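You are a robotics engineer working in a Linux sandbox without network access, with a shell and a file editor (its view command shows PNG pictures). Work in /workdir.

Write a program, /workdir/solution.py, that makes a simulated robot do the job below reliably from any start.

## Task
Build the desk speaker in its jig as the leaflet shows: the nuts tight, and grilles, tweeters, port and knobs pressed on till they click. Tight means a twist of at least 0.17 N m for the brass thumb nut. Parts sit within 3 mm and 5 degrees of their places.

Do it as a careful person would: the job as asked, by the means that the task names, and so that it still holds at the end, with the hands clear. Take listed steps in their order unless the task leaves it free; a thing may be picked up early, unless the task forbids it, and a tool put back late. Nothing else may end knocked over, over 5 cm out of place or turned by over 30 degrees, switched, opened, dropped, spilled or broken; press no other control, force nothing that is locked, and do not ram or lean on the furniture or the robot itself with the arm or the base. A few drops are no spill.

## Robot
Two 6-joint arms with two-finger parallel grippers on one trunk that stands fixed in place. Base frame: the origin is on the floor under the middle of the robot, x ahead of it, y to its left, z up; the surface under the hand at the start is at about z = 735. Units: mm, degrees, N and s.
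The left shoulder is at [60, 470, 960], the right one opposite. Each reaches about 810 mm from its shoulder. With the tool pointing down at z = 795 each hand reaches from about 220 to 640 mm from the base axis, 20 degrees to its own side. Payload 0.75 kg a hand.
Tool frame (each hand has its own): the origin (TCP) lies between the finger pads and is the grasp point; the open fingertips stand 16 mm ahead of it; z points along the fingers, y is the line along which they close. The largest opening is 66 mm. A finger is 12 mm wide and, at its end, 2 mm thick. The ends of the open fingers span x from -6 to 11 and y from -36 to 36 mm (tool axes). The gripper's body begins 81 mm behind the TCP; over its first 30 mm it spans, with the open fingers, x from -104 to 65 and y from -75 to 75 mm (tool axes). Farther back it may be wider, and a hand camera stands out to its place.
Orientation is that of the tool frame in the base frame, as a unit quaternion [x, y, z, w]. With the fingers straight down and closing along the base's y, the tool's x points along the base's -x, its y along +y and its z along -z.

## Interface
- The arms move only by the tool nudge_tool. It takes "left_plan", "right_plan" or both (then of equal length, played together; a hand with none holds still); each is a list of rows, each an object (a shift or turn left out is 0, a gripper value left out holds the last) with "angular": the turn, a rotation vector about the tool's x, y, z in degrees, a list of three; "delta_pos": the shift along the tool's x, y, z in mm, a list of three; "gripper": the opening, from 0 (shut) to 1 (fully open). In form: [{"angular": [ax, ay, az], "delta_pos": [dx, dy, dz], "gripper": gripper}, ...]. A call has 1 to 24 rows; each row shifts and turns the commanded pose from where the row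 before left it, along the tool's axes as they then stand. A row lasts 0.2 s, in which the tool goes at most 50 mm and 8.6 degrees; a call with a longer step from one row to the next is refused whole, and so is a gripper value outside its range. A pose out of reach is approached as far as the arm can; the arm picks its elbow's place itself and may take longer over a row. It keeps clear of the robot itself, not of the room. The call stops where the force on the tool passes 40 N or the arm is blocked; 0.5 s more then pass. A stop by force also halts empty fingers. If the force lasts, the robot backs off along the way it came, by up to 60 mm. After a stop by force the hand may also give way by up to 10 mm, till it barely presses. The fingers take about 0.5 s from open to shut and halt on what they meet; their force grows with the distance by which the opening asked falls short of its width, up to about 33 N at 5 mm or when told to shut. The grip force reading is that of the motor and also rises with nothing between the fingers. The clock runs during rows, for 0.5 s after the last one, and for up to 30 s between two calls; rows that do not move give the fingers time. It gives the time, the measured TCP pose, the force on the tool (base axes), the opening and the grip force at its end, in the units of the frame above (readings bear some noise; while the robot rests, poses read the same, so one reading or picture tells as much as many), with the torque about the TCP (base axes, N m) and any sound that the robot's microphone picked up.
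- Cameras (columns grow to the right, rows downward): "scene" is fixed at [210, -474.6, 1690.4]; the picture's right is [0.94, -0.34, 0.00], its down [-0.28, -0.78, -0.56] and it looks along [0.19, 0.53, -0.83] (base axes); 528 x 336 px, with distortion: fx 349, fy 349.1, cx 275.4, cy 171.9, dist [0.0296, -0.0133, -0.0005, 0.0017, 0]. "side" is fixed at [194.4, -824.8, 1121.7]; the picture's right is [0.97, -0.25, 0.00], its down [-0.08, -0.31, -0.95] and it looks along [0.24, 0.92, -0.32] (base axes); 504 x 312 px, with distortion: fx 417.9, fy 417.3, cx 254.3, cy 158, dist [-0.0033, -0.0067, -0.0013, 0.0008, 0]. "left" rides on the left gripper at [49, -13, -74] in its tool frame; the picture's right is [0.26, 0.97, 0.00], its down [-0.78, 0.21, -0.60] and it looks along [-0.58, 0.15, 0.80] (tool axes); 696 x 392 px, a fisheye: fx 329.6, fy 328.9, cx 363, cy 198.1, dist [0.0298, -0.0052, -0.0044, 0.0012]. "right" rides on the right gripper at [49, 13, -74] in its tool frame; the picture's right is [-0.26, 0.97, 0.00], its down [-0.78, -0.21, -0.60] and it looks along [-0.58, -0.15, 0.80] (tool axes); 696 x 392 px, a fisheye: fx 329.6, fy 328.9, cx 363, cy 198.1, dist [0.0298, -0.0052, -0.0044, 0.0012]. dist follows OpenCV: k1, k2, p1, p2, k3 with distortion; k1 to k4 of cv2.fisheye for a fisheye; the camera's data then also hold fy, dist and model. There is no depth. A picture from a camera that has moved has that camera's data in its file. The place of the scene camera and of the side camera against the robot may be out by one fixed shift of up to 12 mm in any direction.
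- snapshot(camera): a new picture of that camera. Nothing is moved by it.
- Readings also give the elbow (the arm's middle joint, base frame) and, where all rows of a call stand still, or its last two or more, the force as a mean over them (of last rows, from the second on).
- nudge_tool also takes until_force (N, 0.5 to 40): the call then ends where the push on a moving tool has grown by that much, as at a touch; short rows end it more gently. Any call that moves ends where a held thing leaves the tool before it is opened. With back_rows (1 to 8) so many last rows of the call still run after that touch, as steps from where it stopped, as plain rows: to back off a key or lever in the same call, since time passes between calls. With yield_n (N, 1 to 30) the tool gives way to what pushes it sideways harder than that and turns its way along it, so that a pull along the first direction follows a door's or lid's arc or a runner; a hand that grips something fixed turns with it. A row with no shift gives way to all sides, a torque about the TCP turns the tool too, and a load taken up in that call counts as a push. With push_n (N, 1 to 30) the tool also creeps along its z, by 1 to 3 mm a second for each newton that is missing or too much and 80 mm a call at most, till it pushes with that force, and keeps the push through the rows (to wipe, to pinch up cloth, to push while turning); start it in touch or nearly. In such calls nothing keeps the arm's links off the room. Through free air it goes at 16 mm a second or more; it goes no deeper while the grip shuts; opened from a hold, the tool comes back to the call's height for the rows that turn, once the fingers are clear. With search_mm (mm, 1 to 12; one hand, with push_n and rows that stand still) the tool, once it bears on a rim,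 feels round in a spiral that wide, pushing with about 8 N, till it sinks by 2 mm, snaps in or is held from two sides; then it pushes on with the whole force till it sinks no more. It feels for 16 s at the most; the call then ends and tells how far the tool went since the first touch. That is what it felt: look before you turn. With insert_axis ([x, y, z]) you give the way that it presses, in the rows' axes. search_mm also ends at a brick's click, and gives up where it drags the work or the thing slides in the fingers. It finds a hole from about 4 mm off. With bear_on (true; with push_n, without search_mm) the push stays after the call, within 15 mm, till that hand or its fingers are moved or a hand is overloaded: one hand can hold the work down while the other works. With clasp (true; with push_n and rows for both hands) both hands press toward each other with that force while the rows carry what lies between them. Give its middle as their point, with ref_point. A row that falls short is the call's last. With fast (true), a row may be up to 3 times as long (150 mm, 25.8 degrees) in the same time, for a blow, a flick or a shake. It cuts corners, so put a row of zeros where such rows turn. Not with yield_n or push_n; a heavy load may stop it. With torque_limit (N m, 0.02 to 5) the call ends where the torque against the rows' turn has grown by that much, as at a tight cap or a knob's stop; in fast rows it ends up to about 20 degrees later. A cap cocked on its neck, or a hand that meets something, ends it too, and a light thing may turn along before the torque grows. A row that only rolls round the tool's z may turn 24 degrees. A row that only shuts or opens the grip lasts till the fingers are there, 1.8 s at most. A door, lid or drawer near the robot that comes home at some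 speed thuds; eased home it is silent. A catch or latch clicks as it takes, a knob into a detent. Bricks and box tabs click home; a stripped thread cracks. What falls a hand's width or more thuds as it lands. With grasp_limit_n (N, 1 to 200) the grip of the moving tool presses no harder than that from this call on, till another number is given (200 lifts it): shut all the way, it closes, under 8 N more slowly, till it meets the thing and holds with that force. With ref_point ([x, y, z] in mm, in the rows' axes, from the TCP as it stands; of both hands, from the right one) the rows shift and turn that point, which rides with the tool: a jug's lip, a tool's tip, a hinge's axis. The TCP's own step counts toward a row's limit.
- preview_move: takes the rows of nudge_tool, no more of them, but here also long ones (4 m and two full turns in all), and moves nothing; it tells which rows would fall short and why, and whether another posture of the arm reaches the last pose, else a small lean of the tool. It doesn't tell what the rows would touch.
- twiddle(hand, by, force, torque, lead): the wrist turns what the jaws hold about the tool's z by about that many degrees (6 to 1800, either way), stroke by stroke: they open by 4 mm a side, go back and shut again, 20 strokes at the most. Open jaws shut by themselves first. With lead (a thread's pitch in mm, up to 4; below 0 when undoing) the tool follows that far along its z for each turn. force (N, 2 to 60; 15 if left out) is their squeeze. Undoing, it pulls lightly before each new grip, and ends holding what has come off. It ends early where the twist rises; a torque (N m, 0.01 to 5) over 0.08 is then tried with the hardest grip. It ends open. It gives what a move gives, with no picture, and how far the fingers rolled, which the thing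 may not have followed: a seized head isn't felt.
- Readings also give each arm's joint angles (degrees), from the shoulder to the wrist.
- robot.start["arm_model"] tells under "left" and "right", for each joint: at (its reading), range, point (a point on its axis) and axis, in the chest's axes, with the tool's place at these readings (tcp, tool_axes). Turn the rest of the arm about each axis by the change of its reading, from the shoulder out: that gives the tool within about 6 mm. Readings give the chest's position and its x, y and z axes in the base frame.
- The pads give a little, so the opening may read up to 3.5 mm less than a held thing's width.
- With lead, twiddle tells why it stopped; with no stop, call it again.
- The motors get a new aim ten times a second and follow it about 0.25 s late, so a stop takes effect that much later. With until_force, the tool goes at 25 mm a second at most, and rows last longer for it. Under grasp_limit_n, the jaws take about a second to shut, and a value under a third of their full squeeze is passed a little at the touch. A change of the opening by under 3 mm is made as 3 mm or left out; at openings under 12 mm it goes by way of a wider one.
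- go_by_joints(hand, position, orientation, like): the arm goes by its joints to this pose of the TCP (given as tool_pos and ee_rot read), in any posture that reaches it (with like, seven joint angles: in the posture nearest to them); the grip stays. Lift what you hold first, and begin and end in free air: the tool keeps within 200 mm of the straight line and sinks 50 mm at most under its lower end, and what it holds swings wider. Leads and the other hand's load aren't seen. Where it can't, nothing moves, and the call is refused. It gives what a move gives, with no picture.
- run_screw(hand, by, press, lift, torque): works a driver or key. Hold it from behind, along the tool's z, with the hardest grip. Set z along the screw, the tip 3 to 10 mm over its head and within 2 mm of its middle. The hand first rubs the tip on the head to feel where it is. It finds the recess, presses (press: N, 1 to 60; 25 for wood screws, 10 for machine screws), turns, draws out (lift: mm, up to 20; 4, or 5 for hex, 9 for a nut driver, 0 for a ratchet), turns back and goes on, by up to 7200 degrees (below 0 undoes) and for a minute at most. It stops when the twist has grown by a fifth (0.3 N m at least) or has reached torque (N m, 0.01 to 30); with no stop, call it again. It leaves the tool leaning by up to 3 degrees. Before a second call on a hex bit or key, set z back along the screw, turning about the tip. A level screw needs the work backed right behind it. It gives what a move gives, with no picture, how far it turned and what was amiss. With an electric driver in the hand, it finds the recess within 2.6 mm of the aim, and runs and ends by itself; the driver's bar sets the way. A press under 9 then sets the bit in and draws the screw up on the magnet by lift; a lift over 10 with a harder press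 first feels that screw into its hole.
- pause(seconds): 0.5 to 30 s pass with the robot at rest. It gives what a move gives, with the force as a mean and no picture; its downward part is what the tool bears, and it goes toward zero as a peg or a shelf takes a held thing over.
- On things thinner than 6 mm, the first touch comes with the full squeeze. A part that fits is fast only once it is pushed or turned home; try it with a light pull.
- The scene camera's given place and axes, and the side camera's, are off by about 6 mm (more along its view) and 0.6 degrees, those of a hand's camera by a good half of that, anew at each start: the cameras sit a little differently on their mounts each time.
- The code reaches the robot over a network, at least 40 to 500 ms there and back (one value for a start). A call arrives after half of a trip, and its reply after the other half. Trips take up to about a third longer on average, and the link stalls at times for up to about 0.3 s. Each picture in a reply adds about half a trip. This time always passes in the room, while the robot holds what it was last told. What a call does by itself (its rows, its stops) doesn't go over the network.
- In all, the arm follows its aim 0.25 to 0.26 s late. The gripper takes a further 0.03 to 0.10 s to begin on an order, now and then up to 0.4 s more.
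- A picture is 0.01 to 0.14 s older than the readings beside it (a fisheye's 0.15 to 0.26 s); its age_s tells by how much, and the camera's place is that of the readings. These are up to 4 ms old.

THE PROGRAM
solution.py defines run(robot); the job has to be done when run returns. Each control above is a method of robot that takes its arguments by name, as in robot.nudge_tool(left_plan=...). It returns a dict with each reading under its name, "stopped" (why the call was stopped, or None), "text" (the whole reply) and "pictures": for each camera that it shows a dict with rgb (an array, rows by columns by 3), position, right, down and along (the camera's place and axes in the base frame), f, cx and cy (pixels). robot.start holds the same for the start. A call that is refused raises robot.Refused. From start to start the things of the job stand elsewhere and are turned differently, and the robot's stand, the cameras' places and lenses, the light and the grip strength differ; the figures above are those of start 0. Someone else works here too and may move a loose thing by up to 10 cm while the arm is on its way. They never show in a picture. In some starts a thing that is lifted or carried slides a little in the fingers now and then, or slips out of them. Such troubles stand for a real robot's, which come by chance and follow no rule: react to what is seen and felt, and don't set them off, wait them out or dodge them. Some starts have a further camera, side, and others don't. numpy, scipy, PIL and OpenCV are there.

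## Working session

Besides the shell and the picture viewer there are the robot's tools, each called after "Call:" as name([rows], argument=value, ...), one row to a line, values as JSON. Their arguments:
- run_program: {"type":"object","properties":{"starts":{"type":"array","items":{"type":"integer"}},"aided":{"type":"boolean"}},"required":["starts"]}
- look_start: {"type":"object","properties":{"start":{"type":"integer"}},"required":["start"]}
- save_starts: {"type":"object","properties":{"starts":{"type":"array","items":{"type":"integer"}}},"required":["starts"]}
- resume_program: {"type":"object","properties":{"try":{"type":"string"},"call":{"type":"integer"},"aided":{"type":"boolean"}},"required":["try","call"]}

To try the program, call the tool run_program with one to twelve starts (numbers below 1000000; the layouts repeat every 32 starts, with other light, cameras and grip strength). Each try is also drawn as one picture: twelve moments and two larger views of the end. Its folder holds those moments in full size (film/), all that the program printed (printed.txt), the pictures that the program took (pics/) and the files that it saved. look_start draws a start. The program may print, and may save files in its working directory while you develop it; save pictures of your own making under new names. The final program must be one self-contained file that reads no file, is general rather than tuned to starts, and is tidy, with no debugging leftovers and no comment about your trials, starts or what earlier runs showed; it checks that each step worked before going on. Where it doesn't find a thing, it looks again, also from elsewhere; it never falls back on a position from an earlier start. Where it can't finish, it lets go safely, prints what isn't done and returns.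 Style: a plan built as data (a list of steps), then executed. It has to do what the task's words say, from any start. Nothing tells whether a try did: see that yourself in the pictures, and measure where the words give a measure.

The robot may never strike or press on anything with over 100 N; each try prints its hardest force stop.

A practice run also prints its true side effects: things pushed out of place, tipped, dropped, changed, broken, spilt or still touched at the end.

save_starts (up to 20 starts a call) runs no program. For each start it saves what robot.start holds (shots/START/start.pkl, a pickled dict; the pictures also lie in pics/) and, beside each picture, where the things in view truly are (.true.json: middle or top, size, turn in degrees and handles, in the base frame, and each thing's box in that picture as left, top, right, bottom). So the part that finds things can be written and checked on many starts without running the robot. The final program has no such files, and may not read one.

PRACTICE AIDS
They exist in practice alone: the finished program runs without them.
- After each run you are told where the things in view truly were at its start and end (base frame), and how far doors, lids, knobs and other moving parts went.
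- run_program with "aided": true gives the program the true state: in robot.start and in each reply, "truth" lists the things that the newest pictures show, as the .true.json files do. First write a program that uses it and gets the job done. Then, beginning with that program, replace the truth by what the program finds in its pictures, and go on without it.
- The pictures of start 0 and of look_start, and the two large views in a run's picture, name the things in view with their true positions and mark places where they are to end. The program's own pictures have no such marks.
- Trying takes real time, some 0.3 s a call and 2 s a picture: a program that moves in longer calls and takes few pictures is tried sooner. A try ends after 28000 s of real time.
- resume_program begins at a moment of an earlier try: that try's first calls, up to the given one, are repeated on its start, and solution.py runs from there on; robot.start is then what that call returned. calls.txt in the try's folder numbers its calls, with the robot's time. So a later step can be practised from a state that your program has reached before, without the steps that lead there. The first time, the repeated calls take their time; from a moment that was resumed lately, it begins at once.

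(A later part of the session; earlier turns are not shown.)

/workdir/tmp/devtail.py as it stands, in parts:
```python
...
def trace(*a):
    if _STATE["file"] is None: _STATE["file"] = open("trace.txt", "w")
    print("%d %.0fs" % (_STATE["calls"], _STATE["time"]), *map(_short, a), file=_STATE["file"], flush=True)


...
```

```bash
cd /workdir/tmp; python t52.py 018 2>&1 | cut -c1-200 | head -64
```

```text
32 279 l  0 seen err [-1.3 -0.9 -0.1] tool [ 0.9  1.3] drift [ 0.   0.6 -0.4] 0.5* -1.5* 0.5* -1.3*
32 349 l 16 seen err [-1.6 -0.1 -0.8] tool [ 0.1  1.6] drift [ 0.1 -0.6  0.3] 2.0
33 269 l  0 seen err [ 0.9 -1.4 -0.6] tool [ 1.1 -1.2] drift [ 0.5  0.4  0.2] -1.3* -2.4* -0.9*
33 365 l  8 seen err [ 1.8 -1.2 -1. ] tool [ 1.2 -1.8] drift [ 0.   1.1  1.2] -0.5*
33 440 r  0 seen err [ 0.4  2.2  0.1] tool [-0.1 -2.2] drift [-1.1  0.5 -0.3] -0.2* -2.3*
34 282 l  0 seen err [-0.2  1.4  0.6] tool [-1.4  0.1] drift [ 0.2 -0.1 -0.2] 0.7*
34 549 r 16 seen err [-2.6  0.1 -0.7] tool [-0.6  2.5] drift [ 0.3 -0.2  0.3] 2.2*
34 667 r 32 seen err [-2.  -1.1  0.8] tool [ 1.7  1.5] drift [ 0.2 -0.2 -0.3] 1.1* -2.2*
35 288 l  0 seen err [ 0.2 -0.9 -0.9] tool [ 0.8 -0.4] drift [ 0.6 -0.1  0.3] -0.6*
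35 346 l  0 seen err [ 0.2 -1.4 -0.8] tool [ 1.3 -0.5] drift [ 0.3  0.3 -0.6] -0.4*
35 513 r  0 seen err [ 0.7  1.7 -0.1] tool [ 0.1 -1.9] drift [ 0.6  0.8  0.1] -0.9* -2.4 -0.7* -3.0*
36 590 l  8 seen err [ 2.7  4.2 -1.2] tool [-4.8 -1.3] drift [ 4.6 -0.4  3.6] 2.6
37 358 l  8 seen err [-0.7 -0.4 -1.2] tool [ 0.5  0.5] drift [-0.3 -0.7  0.5] 0.2*
37 436 l 24 seen err [-3.4 -2.1  3.4] tool [ 4.  -0.1] drift [-0.4 -0.1 -0.3] 2.5 -4.5 2.0 -4.2
37 519 r  0 seen err [ 2.5  0.3  0.7] tool [ 2.3 -1. ] drift [ 0.8 -0.4 -0.3] 0.1*
37 598 r 28 seen err [ 0.4 -2.1 -1.1] tool [ 1.9 -1. ] drift [-0.2  0.5 -0.1] 0.9* -1.4* -0.1*
39 359 l  0 seen err [ 0.6 -0.  -0.5] tool [-0.1 -0.6] drift [ 0.   0.7 -1.2] 0.1*
39 620 r  0 seen err [ 1.4  0.6  1.2] tool [ 1.3 -0.9] drift [ 0.   0.6 -0.1] -1.1* -1.8*
39 716 r 28 seen err [ 1.8 -0.4  0.6] tool [ 0.4 -1.8] drift [-0.1 -0.1 -0. ] 0.4* -3.4* -1.1* -3.0*
41 335 l  0 seen err [ 0.  -1.  -0.4] tool [ 1.  -0.3] drift [-0.3  0.1 -0.1] -0.3* -1.3* -0.5* -2.0*
41 595 r  0 seen err [ 1.8  2.4  0.7] tool [ 1.  -2.8] drift [ 0.3 -0.5 -0.1] -0.9*
41 661 r 28 seen err [ 1.1 -1.  -0.5] tool [ 0.9 -1.1] drift [-0.3  0.9  0.6] 0.4* -0.9* -0.3* -2.6*
45 301 l  0 seen err [ 0.5 -0.1  0.1] tool [ 0.1 -0.5] drift [-0.5  0.3  0.4] 0.1* -2.1* -0.4*
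45 462 r 28 seen err [-1.   1.7 -0.2] tool [-1.7  1. ] drift [-0.7  0.9 -0.5] 1.2*
48 324 l 24 seen err [ 0.1 -0.5  0.1] tool [ 0.3 -0.4] drift [ 0.2 -0.4 -0.6] 2.8 -3.3*
48 405 l 24 seen err [-0.6 -0.3 -0.2] tool [ 0.6 -0.3] drift [-0.3 -0.  -0.3] 0.0*
48 502 r  0 seen err [ 0.8  2.5 -0.8] tool [-0.5 -2.6] drift [-0.2 -0.7  0.6] 3.8 -4.4 -1.2*
48 559 r  0 seen err [ 0.1  2.7 -0.9] tool [-1.2 -2.4] drift [ 0.4 -0.4  0.7] -1.9*
51 320 l 20 seen err [-1.6 -1.1  0. ] tool [ 1.1  1.6] drift [-0.1  0.4  0.2] 1.0*
51 401 l  8 seen err [-1.7 -1.9  1.2] tool [ 2.4 -0.9] drift [-0.3  1.3  0.5] 1.2*
51 515 r 16 seen err [ 1.1 -3.5 -1.5] tool [ 3.6 -0.3] drift [ 0.1  0.5  1.3] 3.0 -4.6 2.5 -4.5
51 548 r 16 seen err [ 2.1 -2.6  0.1] tool [ 2.9 -1.4] drift [-0.9  0.1  0.1] 0.2*
51 652 r 32 seen err [-0.3 -2.3 -1. ] tool [ 2.3 -0.4] drift [ 0.4  0.2 -0.1] 0.2*
55 247 l  0 seen err [-0.3 -0.6 -0.5] tool [ 0.7  0.2] drift [ 0.1 -0.7 -0.3] 0.0* -0.7* -0.3* -1.4*
55 322 l  0 seen err [-0.8 -0.9 -0.7] tool [ 0.9  0.8] drift [ 0.5  0.7  0.1] 0.4* -1.5* 0.5*
55 398 r  0 seen err [ 2.6 -0.3  0.2] tool [ 2.6 -0.4] drift [ 0.1  0.4 -0. ] -0.9* -3.4* -1.0* -3.4*
```

```bash
cd /workdir/tmp; cat t53.py; python t53.py 018_start35 506 522 | cut -c1-250; awk '$1>=500 && $1<=530' ../runs/018_start35/trace.txt | cut -c1-260
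```

```text
import pickle,sys,numpy as np
r,a,b=sys.argv[1],int(sys.argv[2]),int(sys.argv[3])
L=[e for e in pickle.load(open(f'/workdir/runs/{r}/log.pkl','rb')) if 'name' in e]
for n in range(a,b+1):
    e=L[n-1]; R=e.get('reply',{})
    if e['name']=='snapshot': continue
    s=[s for s in('left','right') if s+'_plan' in e['kw']] or [e['kw'].get('hand')]
    x=s[0]; rows=e['kw'].get(x+'_plan',[])
    print(n,e['name'][:5],len(rows),np.round(R[x+'_tool_pos']).astype(int),np.round(R[x+'_force']).astype(int),R[x+'_width'],np.round(R[x+'_joint angles']).astype(int),R.get('stopped'),[l for l in R['text'].split('\n') if l and not l.startswith(('left_','right_','chest','time'))])
506 nudge 5 [431 -95 842] [-1 -2  6] 23.0 [  44   44    0   64    4   74 -118] None ["right joints allow a turn about the tool's z of: [290.0, -50.0]"]
507 nudge 5 [430 -97 840] [-4 -4  3] 23.0 [  44   44    0   64    3   74 -118] None ["right joints allow a turn about the tool's z of: [290.0, -50.0]"]
508 nudge 3 [430 -96 840] [-10  -9  -1] 23.0 [  44   44    0   64    3   75 -118] None ["right joints allow a turn about the tool's z of: [290.0, -50.0]"]
509 nudge 9 [430 -96 840] [-14 -14   0] 23.0 [  44   44    0   64    3   74 -118] None ["right joints allow a turn about the tool's z of: [290.0, -50.0]"]
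510 nudge 9 [428 -96 842] [10 10 -4] 23.0 [  44   43    0   65    3   74 -117] None ["right joints allow a turn about the tool's z of: [290.0, -50.0]"]
511 nudge 9 [430 -96 841] [-14 -15   2] 23.0 [  44   44    0   64    4   75 -118] None ["right joints allow a turn about the tool's z of: [290.0, -50.0]"]
512 nudge 9 [429 -98 841] [14 14 -5] 23.0 [  44   44    0   65    3   74 -118] None ["right joints allow a turn about the tool's z of: [290.0, -50.0]"]
513 nudge 15 [ 433 -102  844] [ 7  7 -3] 23.0 [ 44  43   0  66   3  74 122] None ["right joints allow a turn about the tool's z of: [50.0, -290.0]"]
514 nudge 16 [430 -96 853] [10 11 -2] 35.9 [  44   42    0   65    3   74 -118] None ["right joints allow a turn about the tool's z of: [290.0, -50.0]"]
516 nudge 7 [431 -96 878] [ 1  0 -4] 29.8 [  44   40    0   64    3   77 -118] None ["right joints allow a turn about the tool's z of: [290.0, -50.0]"]
517 nudge 2 [431 -96 879] [ 5  4 -2] 29.8 [  44   40    0   64    3   77 -118] None ["right joints allow a turn about the tool's z of: [290.0, -50.0]"]
518 nudge 11 [ 408 -119  902] [ 9  8 -1] 65.9 [ 45  33   0  72   0  78 -56] None ["right joints allow a turn about the tool's z of: [230.0, -120.0]"]
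519 nudge 14 [ 384 -144  919] [ 8  8 -1] 65.9 [44 28  0 77  3 82  2] None ["right joints allow a turn about the tool's z of: [170.0, -170.0]"]
521 nudge 2 [ 383 -145  920] [-1 -1 -4] 65.9 [44 28  0 77  3 82  2] None ["right joints allow a turn about the tool's z of: [170.0, -170.0]"]
522 nudge 11 [ 367 -109  917] [-6 -7  0] 65.9 [47 30  0 74  7 82 39] None ["right joints allow a turn about the tool's z of: [130.0, -210.0]"]
501 1156s held nut 0.87 52 [0.05 0.01 -0.04 0.02 0.10 -0.00] 0.88 [0.11 0.02 -0.13 0.03 0.28 -0.00]
501 1156s host 0.69 226 [0.18 3.03 0.04 -0.12 0.05 0.16]
501 1156s line up [1.71 0.74 1.22 0.48 -0.42 -0.06]
502 1159s settle [-1.41 -0.40 0.63 -0.34 0.26 0.15]
503 1160s settle [-0.83 0.47 -2.26 -0.19 0.17 0.15]
504 1162s settle [-0.46 -0.50 -1.37 -0.44 0.18 0.24]
505 1164s settle [0.65 0.42 -0.80 -0.11 -0.06 0.09]
506 1166s feed 5.50 [0.59 -0.24 6.30 0.14 -0.03 -0.10]
507 1169s feed 3.00 [0.09 -1.95 4.29 -0.37 -0.04 -0.00]
507 1169s dropped [0.09 -1.95 4.29 -0.37 -0.04 -0.00] 23.00
508 1170s lean [0.04 -1.88 4.31 -0.43 -0.00 0.01]
509 1173s scrub 0 -1.40 -0.86 4.72 [-0.20 -0.09 -0.18]
510 1176s scrub 1.50 -0.15 -2.40 6.92 [-0.27 -0.28 -0.09]
511 1179s scrub 0 -1.18 -0.71 5.66 [-0.24 0.05 0.00]
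512 1181s scrub -1.50 -1.08 -2.98 5.22 [-0.32 0.04 0.05]
513 1185s first stroke 240 [0.15 -3.75 8.92 -0.38 -0.09 120.1] 0.00
515 1190s host 0.76 279 [0.09 1.89 -0.18 -0.09 0.06 0.05]
515 1190s seated nut 0.30 26 0.26 [-0.50 -9.28 -8.60 -1.59 0.36 -0.02]
516 1193s LOST nut it has fallen off its stud
520 1201s places []
520 1201s look for nut [437.8 -86.0 829.7] False None
523 1207s places []
523 1207s look for nut [437.8 -86.0 829.7] False None
526 1213s places []
526 1213s look for nut [535.0 -187.1 734.3] False None
529 1219s places []
529 1219s look for nut [335.0 -187.1 734.3] False None
```

```bash
cd /workdir/tmp; cat t50.py; python t50.py 2>&1 | cut -c1-250 | tail -40
```

```text
import pickle,glob,sys,numpy as np,re
for d in sorted(glob.glob('/workdir/runs/01[0-9]_start*')):
    try: L=[e for e in pickle.load(open(d+'/log.pkl','rb')) if 'name' in e]
    except Exception as e: continue
    tr=open(d+'/trace.txt').read().split('\n')
    legs=[(int(l.split()[0]),l.split()[3]) for l in tr if ' LEG ' in l]
    shut=[int(l.split()[0]) for l in tr if ' shut ' in l]
    for l in tr:
        if 'slipped out' in l and ' LOST ' in l:
            c=int(l.split()[0]); kind=l.split()[3]
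            last=max([s for s in shut if s<=c],default=0)
            r=L[c-1].get('reply',{}); side='left' if 'left_plan' in L[c-1]['kw'] else 'right'
            p=np.array(r.get(side+'_tool_pos',[0,0,0]))
            out=''
            for e in L[c:c+6]:
                t=[t for t in e.get('reply',{}).get('truth',[]) if kind[:5] in t['name']]
                if t:
                    t=min(t,key=lambda t:np.linalg.norm(np.array(t['centre'][:2])-p[:2])); out='%s tilt %s'%(t['centre'],t.get('tilt'))
            print(d[-11:],c,kind,'+%d calls'%(c-last),'left the tool' in r.get('text',''),p.round(),out)
018_start41 537 nut +1 calls True [433. 202. 860.] [429.0, 200.0, 820.0] tilt 0
018_start41 548 nut +1 calls True [434. 202. 861.] [429.0, 201.0, 820.0] tilt 0
018_start41 559 nut +1 calls True [432. 203. 860.] [429.0, 201.0, 820.0] tilt 0
018_start41 570 nut +1 calls True [433. 202. 859.] [429.0, 201.0, 820.0] tilt 0
018_start41 790 driver +3 calls True [ 514. -219.  875.] [508.0, -234.0, 755.0] tilt 65
018_start45 571 nut +1 calls True [480.   3. 857.] [479.0, 9.0, 820.0] tilt 0
018_start45 582 nut +1 calls True [477.   4. 859.] [479.0, 9.0, 820.0] tilt 0
018_start45 593 nut +1 calls True [478.   5. 858.] [479.0, 9.0, 820.0] tilt 0
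018_start45 604 nut +1 calls True [476.   6. 858.] [479.0, 9.0, 820.0] tilt 0
018_start45 615 nut +1 calls True [475.   8. 858.] [479.0, 10.0, 820.0] tilt 0
018_start45 626 nut +1 calls True [477.   6. 859.] [479.0, 10.0, 820.0] tilt 0
018_start45 637 nut +1 calls True [476.   8. 859.] [479.0, 10.0, 820.0] tilt 0
018_start45 648 nut +1 calls True [476.   8. 857.] [479.0, 11.0, 820.0] tilt 0
018_start45 659 nut +1 calls True [469.   1. 866.] [479.0, 11.0, 820.0] tilt 0
018_start45 670 nut +1 calls True [469.   0. 863.] [479.0, 11.0, 820.0] tilt 0
018_start45 681 nut +1 calls True [470.   3. 864.] [479.0, 11.0, 820.0] tilt 0
018_start45 692 nut +1 calls True [469.   1. 861.] [479.0, 11.0, 820.0] tilt 0
018_start45 703 nut +1 calls True [470.   2. 864.] [479.0, 11.0, 820.0] tilt 0
018_start45 714 nut +1 calls True [472.   0. 866.] [479.0, 11.0, 820.0] tilt 0
018_start45 725 nut +1 calls True [469.   2. 867.] [479.0, 11.0, 820.0] tilt 0
018_start45 736 nut +1 calls True [468.   2. 864.] [479.0, 11.0, 820.0] tilt 0
018_start45 747 nut +1 calls True [469.   1. 862.] [479.0, 11.0, 820.0] tilt 0
018_start55 463 nut +1 calls True [385. -43. 859.] [379.0, -41.0, 820.0] tilt 0
018_start55 474 nut +1 calls True [385. -43. 861.] [379.0, -41.0, 820.0] tilt 0
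018_start55 485 nut +1 calls True [384. -43. 861.] [379.0, -41.0, 820.0] tilt 0
018_start55 496 nut +1 calls True [384. -43. 858.] [379.0, -41.0, 820.0] tilt 0
018_start55 507 nut +1 calls True [385. -42. 861.] [379.0, -41.0, 820.0] tilt 0
018_start55 518 nut +1 calls True [384. -42. 862.] [379.0, -41.0, 820.0] tilt 0
018_start55 529 nut +1 calls True [385. -42. 861.] [379.0, -41.0, 820.0] tilt 0
018_start55 540 nut +1 calls True [384. -42. 863.] [379.0, -41.0, 820.0] tilt 0
018_start55 551 nut +1 calls True [380. -48. 859.] [379.0, -41.0, 820.0] tilt 0
018_start55 562 nut +1 calls True [381. -48. 858.] [379.0, -41.0, 820.0] tilt 0
018_start55 573 nut +1 calls True [379. -47. 859.] [379.0, -41.0, 820.0] tilt 0
018_start55 584 nut +1 calls True [378. -50. 856.] [379.0, -41.0, 820.0] tilt 0
018_start55 595 nut +1 calls True [377. -50. 855.] [379.0, -41.0, 820.0] tilt 0
018_start55 606 nut +1 calls True [379. -49. 860.] [379.0, -41.0, 820.0] tilt 0
018_start55 617 nut +1 calls True [380. -50. 856.] [379.0, -41.0, 820.0] tilt 0
018_start55 628 nut +1 calls True [379. -48. 856.] [379.0, -41.0, 820.0] tilt 0
018_start55 639 nut +1 calls True [378. -48. 857.] [379.0, -41.0, 820.0] tilt 0
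018_start55 989 tweeter +35 calls True [470. 151. 847.] [468.0, 158.0, 816.0] tilt 0
```

```bash
cd /workdir; cat src/b_shape.py src/c_view.py
```

```text
# ---------------------------------------------------------------------------------------------
# Shapes: coloured boxes and upright cylinders
# ---------------------------------------------------------------------------------------------

SIDE_SHADE = 0.55


def box(x, y, z, colour, edges=True):
    return "box", np.array([sorted(x), sorted(y), sorted(z)], float).T.ravel(), colour, edges


def cylinder(x, y, z, diameter, colour, edges=True):
    return "cylinder", np.array([x, y, z[0], diameter / 2, 0, z[1]], float), colour, edges


def spot(x, y, z, diameter, colour):
    """A hole or a round patch in a top face."""
    return cylinder(x, y, (z, z + 0.02), diameter, colour)


def span(middle, size):
    return middle - size / 2, middle + size / 2


class Shape:
    """A rigid thing made of solids, with points spread along its edges.

    plain: it looks so like its surroundings that the light decides which side of an edge is the brighter."""

    ROUNDING = 0.0

    def __init__(self, solids, spacing=3.0, plain=False):
        solids = sorted(solids, key=lambda solid: solid[0])
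        self.solids = solids
        self.boxes = np.array([s[1] for s in solids if s[0] == "box"]).reshape(-1, 6)
        self.cylinders = np.array([s[1] for s in solids if s[0] == "cylinder"]).reshape(-1, 6)
        self.colours = np.array([s[2] for s in solids], float)
        self.spacing, self.plain = spacing, plain
        rows = [np.c_[points, tangents, np.full(len(points), i)]
                for i, (kind, size, _, edges) in enumerate(solids) if edges
                for points, tangents in (self._box_edges if kind == "box" else self._rims)(size)]
        self.rigid_edges = np.vstack(rows + [np.zeros((0, 7))])
        ends = np.vstack([self.boxes[:, :3], self.boxes[:, 3:]] + [
            [[x - r, y - r, z0], [x + r, y + r, z1]] for x, y, z0, r, _, z1 in self.cylinders])
        self.low, self.high = ends.min(0), ends.max(0)

    def _spread(self, start, end):
        count = max(1, int(np.linalg.norm(end - start) / self.spacing))
        along = (np.arange(count) + 0.5)[:, None] / count
        return start + along * (end - start), np.tile(unit(end - start), (count, 1))

    def _box_edges(self, size):
        for axis in range(3):
            for a in (0, 3):
                for b in (0, 3):
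                    i, j = (axis + 1) % 3, (axis + 2) % 3
                    start = size[:3].copy()
                    start[i], start[j] = size[i + a], size[j + b]
                    end = start.copy()
                    end[axis] = size[axis + 3]
                    if end[axis] - start[axis] > 1.0:
                        yield self._spread(start, end)

    def _rims(self, size):
        x, y, z0, radius, _, z1 = size
        angle = np.linspace(0, 2 * np.pi, max(10, int(2 * np.pi * radius / self.spacing)), False)
        c, s = np.cos(angle), np.sin(angle)
        for z in (z1, z0) if z1 - z0 > 0.5 else (z1,):
            yield np.c_[x + radius * c, y + radius * s, z + 0 * c], np.c_[-s, c, 0 * c]

    def edges(self, eye):
        """Rows of point, tangent and solid, with the cylinders' outlines as seen from the eye."""
        rows = [self.rigid_edges]
        for i, (x, y, z0, radius, _, z1) in enumerate(self.cylinders, len(self.boxes)):
            away = np.hypot(eye[0] - x, eye[1] - y)
            if self.solids[i][3] and z1 - z0 > 2 and away > radius * 1.2:
                for side in (-1, 1):
                    a = np.arctan2(eye[1] - y, eye[0] - x) + side * np.arccos(radius / away)
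                    foot = np.array([x + radius * np.cos(a), y + radius * np.sin(a), z0])
                    points, tangents = self._spread(foot, foot + (z1 - z0) * UP)
                    rows.append(np.c_[points, tangents, np.full(len(points), i)])
        return np.vstack(rows)

    def cast(self, eye, rays):
        """How far each ray goes till it meets the shape, and the colour there."""
        reach = np.full(len(rays), np.inf)
        colour = np.zeros((len(rays), 3))
        inverse = 1 / np.where(np.abs(rays) < 1e-9, 1e-9, rays)
        a, b = (self.low - eye) * inverse, (self.high - eye) * inverse
        near = np.flatnonzero(np.minimum(a, b).max(1) <= np.maximum(a, b).min(1))
        if not len(near):
            return reach, colour
        rays, inverse = rays[near], inverse[near]

        def slab(table, axis):
            a = np.outer(inverse[:, axis], table[:, axis] - eye[axis])
            b = np.outer(inverse[:, axis], table[:, axis + 3] - eye[axis])
            return np.minimum(a, b), np.maximum(a, b)

        (x0, x1), (y0, y1) = slab(self.boxes, 0), slab(self.boxes, 1)
        offset = self.cylinders[:, :2] - eye[:2]
        flat = np.maximum((rays[:, :2] ** 2).sum(1), 1e-12)[:, None]
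        middle = rays[:, :2] @ offset.T / flat
        half = middle ** 2 - ((offset ** 2).sum(1) - self.cylinders[:, 3] ** 2) / flat
        half = np.where(half > 0, np.sqrt(np.abs(half)), -1.0)
        side_in = np.hstack([np.maximum(x0, y0), middle - half])
        side_out = np.hstack([np.minimum(x1, y1), middle + half])
        top_in, top_out = slab(np.vstack([self.boxes, self.cylinders]), 2)
        enter = np.maximum(side_in, top_in)
        enter[(enter > np.minimum(side_out, top_out)) | (enter < 0)] = np.inf
        first = np.arange(len(rays)), enter.argmin(1)
        reach[near] = enter[first]
        shade = np.where(top_in[first] > side_in[first], 1.0, SIDE_SHADE)
        colour[near] = self.colours[first[1]] * shade[:, None]
        return reach, colour

    def seen(self, view, T, others=(), most=500):
        """The edge points in sight, with the colour step that is expected across each: zero for any."""
        rows = self.edges(apply(inv(T), view.eye))
        rows = rows[view.shows(view.project(apply(T, rows[:, :3])))]
        if len(rows) > 4 * most:
            rows = rows[np.linspace(0, len(rows) - 1, 4 * most).astype(int)]
        points = apply(T, rows[:, :3])
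        pixels, normals = view.normals(points, rows[:, 3:6] @ T[:3, :3].T)
        probes = (1.3 + 1.6 * self.ROUNDING) * normals
        rays = view.rays(np.vstack([pixels, pixels - probes, pixels + probes]))
        reach, colour, _ = cast_scene([(self, T), *others], view.eye, rays)
        reach, colour = reach.reshape(3, -1), colour.reshape(3, -1, 3)
        step = colour[2] - colour[1]
        contrast = np.linalg.norm(step, axis=1) / (np.linalg.norm(colour[1] + colour[2], axis=1) + 1)
        in_front = reach[0] > np.linalg.norm(points - view.eye, axis=1) - 0.3 - self.ROUNDING
        seen = in_front & (self.plain | (contrast > 0.06))
        step[self.plain & (contrast < 0.36)] = 0
        return rows[seen], unit(step[seen])


class Cushion(Shape):
    """A box with rounded edges."""

    ROUNDING = 2.5

    def __init__(self, length, width, height, colour):
        super().__init__([box(span(0, length), span(0, width), (0, height), colour)])
        inner = np.array([self.low + self.ROUNDING, self.high - self.ROUNDING])
        self.core = Shape([box(*inner.T, colour)], 2.0).rigid_edges

    def edges(self, eye):
        """The outline lies where the sight grazes the rounding, a crease half way round it."""
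        points, tangents = self.core[:, :3], self.core[:, 3:6]
        corner = np.sign(points - (self.low + self.high) / 2) * (1 - np.abs(tangents))
        faces_in_sight = ((eye - points) * corner > self.ROUNDING).sum(1)
        outward = unit(np.cross(eye - points, tangents))
        outward *= np.sign((outward * corner).sum(1))[:, None]
        outward[faces_in_sight == 2] = unit(corner[faces_in_sight == 2])
        return np.c_[points + self.ROUNDING * outward, self.core[:, 3:]][faces_in_sight > 0]


def cast_scene(things, eye, rays):
    """Casts rays against (shape, pose) pairs and the table: their reach, colour and thing."""
    reach = np.where(rays[:, 2] < 0, (TABLE - 0.5 - eye[2]) / np.minimum(rays[:, 2], -1e-9), 1e5)
    colour = np.tile(np.array(GREY, float), (len(rays), 1))
    which = np.full(len(rays), -1)
    for i, (shape, T) in enumerate(things):
        far, seen = shape.cast(apply(inv(T), eye), rays @ T[:3, :3])
        nearer = far < reach + (30 if i == 0 else 0) * (which < 0)
        reach[nearer], colour[nearer], which[nearer] = far[nearer], seen[nearer], i
    return reach, colour, which


# ---------------------------------------------------------------------------------------------
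# Pictures, and fitting shapes to their edges
# ---------------------------------------------------------------------------------------------

class Fit:
    """A fitted pose: how well it is pinned down, and what share of its edges was found."""

    def __init__(self, T, information=None, share=0.0, count=0):
        self.T, self.information, self.share, self.count = T, information, share, count


class View:
    """One picture of a hand's fisheye camera, with the camera's pose T."""

    def __init__(self, picture, T):
        self.T = T
        self.image = cv2.GaussianBlur(picture["rgb"].astype(np.float32), (0, 0), 0.7)
        self.focal = np.array([picture["f"], picture.get("fy", picture["f"])])
        self.centre = np.array([picture["cx"], picture["cy"]])
        self.dist = np.asarray(picture["dist"], float)
        self.size = np.array(self.image.shape[1::-1])
        self.free = np.zeros(self.image.shape[:2], np.uint8)
        cv2.circle(self.free, tuple(int(c) for c in self.centre), int(1.08 * self.focal[0]), 1, -1)
        self.free[:3] = self.free[-3:] = self.free[:, :3] = self.free[:, -3:] = 0

    @property
    def eye(self):
        return self.T[:3, 3]

    def _bent(self, angle):
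        return angle * np.polyval(np.r_[self.dist[::-1], 1], angle ** 2)

    def project(self, points):
        local = (points - self.eye) @ self.T[:3, :3]
        radius = np.maximum(np.hypot(local[..., 0], local[..., 1]), 1e-9)
        angle = np.arctan2(radius, local[..., 2])
        bent = np.where(angle < 1.4, self._bent(angle), angle + 0.1)
        return self.centre + self.focal * local[..., :2] * (bent / radius)[..., None]

    def rays(self, pixels):
        flat = (np.asarray(pixels, float) - self.centre) / self.focal
        bent = np.maximum(np.linalg.norm(flat, axis=-1), 1e-9)
        angle = bent
        for _ in range(4):
            angle = angle + bent - self._bent(angle)
        local = np.concatenate([flat * (np.sin(angle) / bent)[..., None], np.cos(angle)[..., None]], -1)
        return local @ self.T[:3, :3].T

    def on_level(self, pixels, z):
        rays = self.rays(pixels)
        return self.eye + rays * ((z - self.eye[2]) / np.minimum(rays[..., 2:], -1e-3))

    def sample(self, pixels, image=None):
        image = self.image if image is None else image
        grid = np.asarray(pixels, np.float32).reshape(len(pixels), -1, 2)
        values = cv2.remap(image, grid, None, cv2.INTER_LINEAR, borderMode=cv2.BORDER_REPLICATE)
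        return values.reshape(np.shape(pixels)[:-1] + image.shape[2:])

    def shows(self, pixels):
        u = np.clip(np.rint(pixels), 0, self.size - 1).astype(int)
        return self.free[u[..., 1], u[..., 0]] > 0

    def hide(self, corners, margin=7):
        """Takes a convex piece of the hand out of what the picture is said to show."""
        along = np.linspace(0, 1, 6)[:, None, None, None]
        pixels = self.project((corners[:, None] * along + corners[None] * (1 - along)).reshape(-1, 3))
        hull = cv2.convexHull(np.rint(pixels).astype(np.int32))
        cv2.fillConvexPoly(self.free, hull, 0)
        cv2.polylines(self.free, [hull], True, 0, margin)

    def normals(self, points, tangents):
        pixels = self.project(points)
        along = unit(self.project(points + 0.1 * tangents) - pixels)
        return pixels, np.c_[-along[:, 1], along[:, 0]]

    def edge_offsets(self, pixels, normals, steps, reach):
        """How far along its normal each edge lies in the picture, and how marked it is."""
        offsets = np.arange(-reach - 1.5, reach + 1.6, 0.5)
        line = pixels[:, None] + offsets[None, :, None] * normals[:, None]
        aside = np.c_[normals[:, 1], -normals[:, 0]][:, None]
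        profile = sum(self.sample(line + k * aside) for k in (-1.2, 0, 1.2)) / 3
        change = profile[:, 2:] - profile[:, :-2]
        size = np.linalg.norm(change, axis=2)
        agreement = np.einsum("nkc,nc->nk", change, steps) / (size + 1e-3) + ~steps.any(1)[:, None]
        slope = size * np.clip(0.25 + 1.5 * agreement, 0, 1) * self.shows(line[:, 1:-1])
        middle = slope[:, 1:-1]
        peak = (middle >= slope[:, :-2]) & (middle > slope[:, 2:])
        marked = middle / (np.linalg.norm(profile[:, 2:-2], axis=2) + 60)
        merit = np.minimum(marked, 0.1) * peak * np.exp(-0.8 * (offsets[2:-2] / reach) ** 2)
        i, k = np.arange(len(pixels)), merit.argmax(1)
        a, b, c = slope[i, k], slope[i, k + 1], slope[i, k + 2]
        fine = np.clip(0.25 * (c - a) / np.maximum(2 * b - a - c, 1e-6), -0.3, 0.3)
        return offsets[2:-2][k] + fine, marked[i, k] * peak[i, k]

    def fit(self, shape, start, leeway, pivot=None, others=(), reaches=(6, 3, 2), prior=None):
        """Moves the shape from its start pose onto the picture's edges.

        leeway: how far the pose may be from the prior, as a twist about the pivot."""
        prior = start if prior is None else prior
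        pivot = prior[:3, 3] if pivot is None else pivot
        stiffness = np.diag(1 / np.square(leeway)) if np.ndim(leeway) == 1 else np.linalg.inv(leeway)
        twist = twist_between(prior, start, pivot)
        for reach in reaches:
            T = twisted(prior, twist, pivot)
            rows, steps = shape.seen(self, T, others)
            if len(rows) < 6:
                return Fit(T)
            points = apply(T, rows[:, :3])
            pixels, normals = self.normals(points, rows[:, 3:6] @ T[:3, :3].T)
            offsets, marked = self.edge_offsets(pixels, normals, steps, reach)
            pull = np.stack([((self.project(points + 0.1 * e) - pixels) * normals).sum(1) * 10
                             for e in np.eye(3)], 1)
            J = np.hstack([pull, np.radians(np.cross(points - pivot - twist[:3], pull))])
            trust = np.clip((marked - 0.012) / 0.04, 0, 1) * min(1.0, 60 / len(rows))
            change = np.zeros(6)
            for scale in np.geomspace(reach, max(0.5, reach / 6), 7):
                weight = trust / (1 + ((offsets - J @ change) / scale) ** 2) ** 2 / max(0.5, reach / 6) ** 2
                information = J.T @ (J * weight[:, None])
                change = np.linalg.solve(information + stiffness, J.T @ (weight * offsets) - stiffness @ twist)
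            twist = twist_between(prior, twisted(T, change, pivot + twist[:3]), pivot)
        found = (np.abs(offsets - J @ change) < 1.0) & (marked > 0.02)
        return Fit(twisted(prior, twist, pivot), information, found.mean(), int(found.sum()))

    def best_shifts(self, shape, T, radius, others=(), count=1):
        """The shifts in the picture that lay most of the shape's edges on matching ones."""
        rows, steps = shape.seen(self, T, others, most=300)
        if len(rows) < 6:
            return []
        pick = np.linspace(0, len(rows) - 1, min(len(rows), 250)).astype(int)
        rows, steps = rows[pick], steps[pick]
        pixels, normals = self.normals(apply(T, rows[:, :3]), rows[:, 3:6] @ T[:3, :3].T)
        soft = cv2.GaussianBlur(self.image, (0, 0), 1.5)
        scale = (self.free / (np.linalg.norm(soft, axis=2) + 60))[..., None].astype(np.float32)
        slopes = np.dstack([np.gradient(soft, axis=1) * scale, np.gradient(soft, axis=0) * scale])
        slopes = np.pad(slopes, ((radius, radius), (radius, radius), (0, 0)))
        total = np.zeros((radius + 1, radius + 1), np.float32)
        for (u, v), normal, step in zip(np.rint(pixels).astype(int), normals, steps):
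            patch = slopes[v:v + 2 * radius + 1:2, u:u + 2 * radius + 1:2]
            across = patch[..., :3] * np.float32(normal[0]) + patch[..., 3:] * np.float32(normal[1])
            total += np.clip(across @ np.float32(step) if step.any() else np.abs(across).sum(2) / 2, -0.01, 0.03)
        peaks = np.argwhere(total == cv2.dilate(total, np.ones((5, 5))))
        peaks = peaks[np.argsort(-total[tuple(peaks.T)])[:count]]
        return [(total[v, u] / len(rows) / 0.03, pixels.mean(0), 2.0 * np.array([u, v]) - radius)
                for v, u in peaks]

    def search(self, shape, prior, leeway, pivot, radius, others=(), variants=(), tries=2):
        """Fits a shape that may be far from its prior in the picture."""
        starts = []
        for T in (prior, *variants):
            for score, middle, shift in self.best_shifts(shape, T, radius, others, tries):
                a, b = self.rays([middle, middle + shift])
                starts.append((score, turned(T, rot(np.degrees(np.cross(a, b))), self.eye)))
        starts.sort(key=lambda start: -start[0])
        fits = [self.fit(shape, T, leeway, pivot, others, (12, 8, 5, 3, 2), prior) for _, T in starts[:tries]]
        return max(fits, key=lambda fit: fit.share, default=Fit(prior))
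```

```bash
cd /workdir/tmp; cat > t55.py <<'E'
import glob,sys,numpy as np
for d in sorted(glob.glob('/workdir/runs/%s_start*'%sys.argv[1])):
    out=[];cur=None
    for l in open(d+'/trace.txt'):
        w=l.replace('[',' ').replace(']',' ').split()
        if len(w)<3: continue
        if w[2]=='LEG' and w[3]=='nut' and w[5]=='screw_on': cur=[w[6][0]+w[7]+'/'+w[8],[],[]]; out.append(cur)
        elif w[2]=='stroke' and float(w[3])>2: cur[1].append(float(w[4]))
        elif w[2]=='stroke': cur[2].append(round(float(w[3]),1))
    print(d[-2:],'  '.join('%s %.2f±%.2f n%d %s'%(c[0],np.median(c[1]),np.std(c[1]),len(c[1]),c[2]) for c in out if c[1]))
E
python t55.py 018
```

```text
32 l0/240 0.02±0.03 n8 [1.4]  l0/225 0.00±0.00 n1 [1.5, 1.1, 0.6, 1.0, 0.4, 1.2, 0.7, 0.7, 0.2, 1.0, 0.5, 0.9, 0.4, 1.1, 0.5, 1.1, 0.6, 1.0, 0.5, 1.2, 0.7]
33 l0/225 0.02±0.01 n3 [1.7, 1.2, 0.6, 0.1, 0.0, -1.1]  l8/240 0.06±0.02 n7 [1.6, 1.5]  r0/225 0.04±0.02 n7 [1.5, 0.9]
34 l0/240 0.04±0.02 n8 [1.6]  r16/120 0.01±0.03 n18 []  r32/75 -0.01±0.04 n26 [2.0, 1.8, 1.6, 1.5]
35 l0/225 0.05±0.04 n8 [1.7]  l0/225 0.07±0.01 n8 [1.4]  r0/135 0.04±0.00 n1 []
36 l8/225 0.06±0.04 n10 []  l16/180 0.05±0.02 n10 [1.9]  r0/240 0.03±0.03 n9 []  r24/135 -0.01±0.03 n15 []
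37 l8/225 0.06±0.02 n6 [1.7, 1.2, 1.1]  r0/240 0.04±0.01 n7 [1.7, 1.1]  r28/75 -0.03±0.03 n28 [2.0, 1.8]
39 l0/225 0.04±0.05 n8 [1.6]  r0/240 0.06±0.01 n6 [1.9, 0.1, 0.3]  r28/90 -0.01±0.02 n20 [1.9, 1.9, 1.6]
41 l0/225 0.07±0.02 n8 [1.2]  r0/225 0.05±0.01 n7 [1.7, 1.1]  r28/90 -0.03±0.03 n19 [2.0, 1.8, 1.6, 1.3]
45 l0/240 0.01±0.02 n6 [1.7, 0.8, 0.5]  l0/225 0.05±0.03 n8 [1.7, 1.2]  r28/90 0.03±0.04 n22 [1.9]
48 l24/180 0.03±0.02 n10 [1.9]  l24/90 0.01±0.03 n21 [1.9, 1.7]  r0/225 0.03±0.02 n8 [2.0]  r0/240 0.03±0.01 n7 [2.0, 1.4]
51 l20/240 0.07±0.02 n8 [1.6]  l8/120 0.03±0.02 n14 [1.8, 1.3, 1.0, 0.7]  r16/120 0.00±0.02 n15 [2.0, 1.7, 1.4]  r32/75 -0.01±0.03 n24 [1.6, 1.4, 1.2, 1.1, 0.9, 0.7]
55 l0/225 0.00±0.02 n6 [1.6, 1.6, 0.7]  l0/240 0.04±0.03 n8 [1.5]  r0/225 0.02±0.02 n7 [1.9, 1.2]
```

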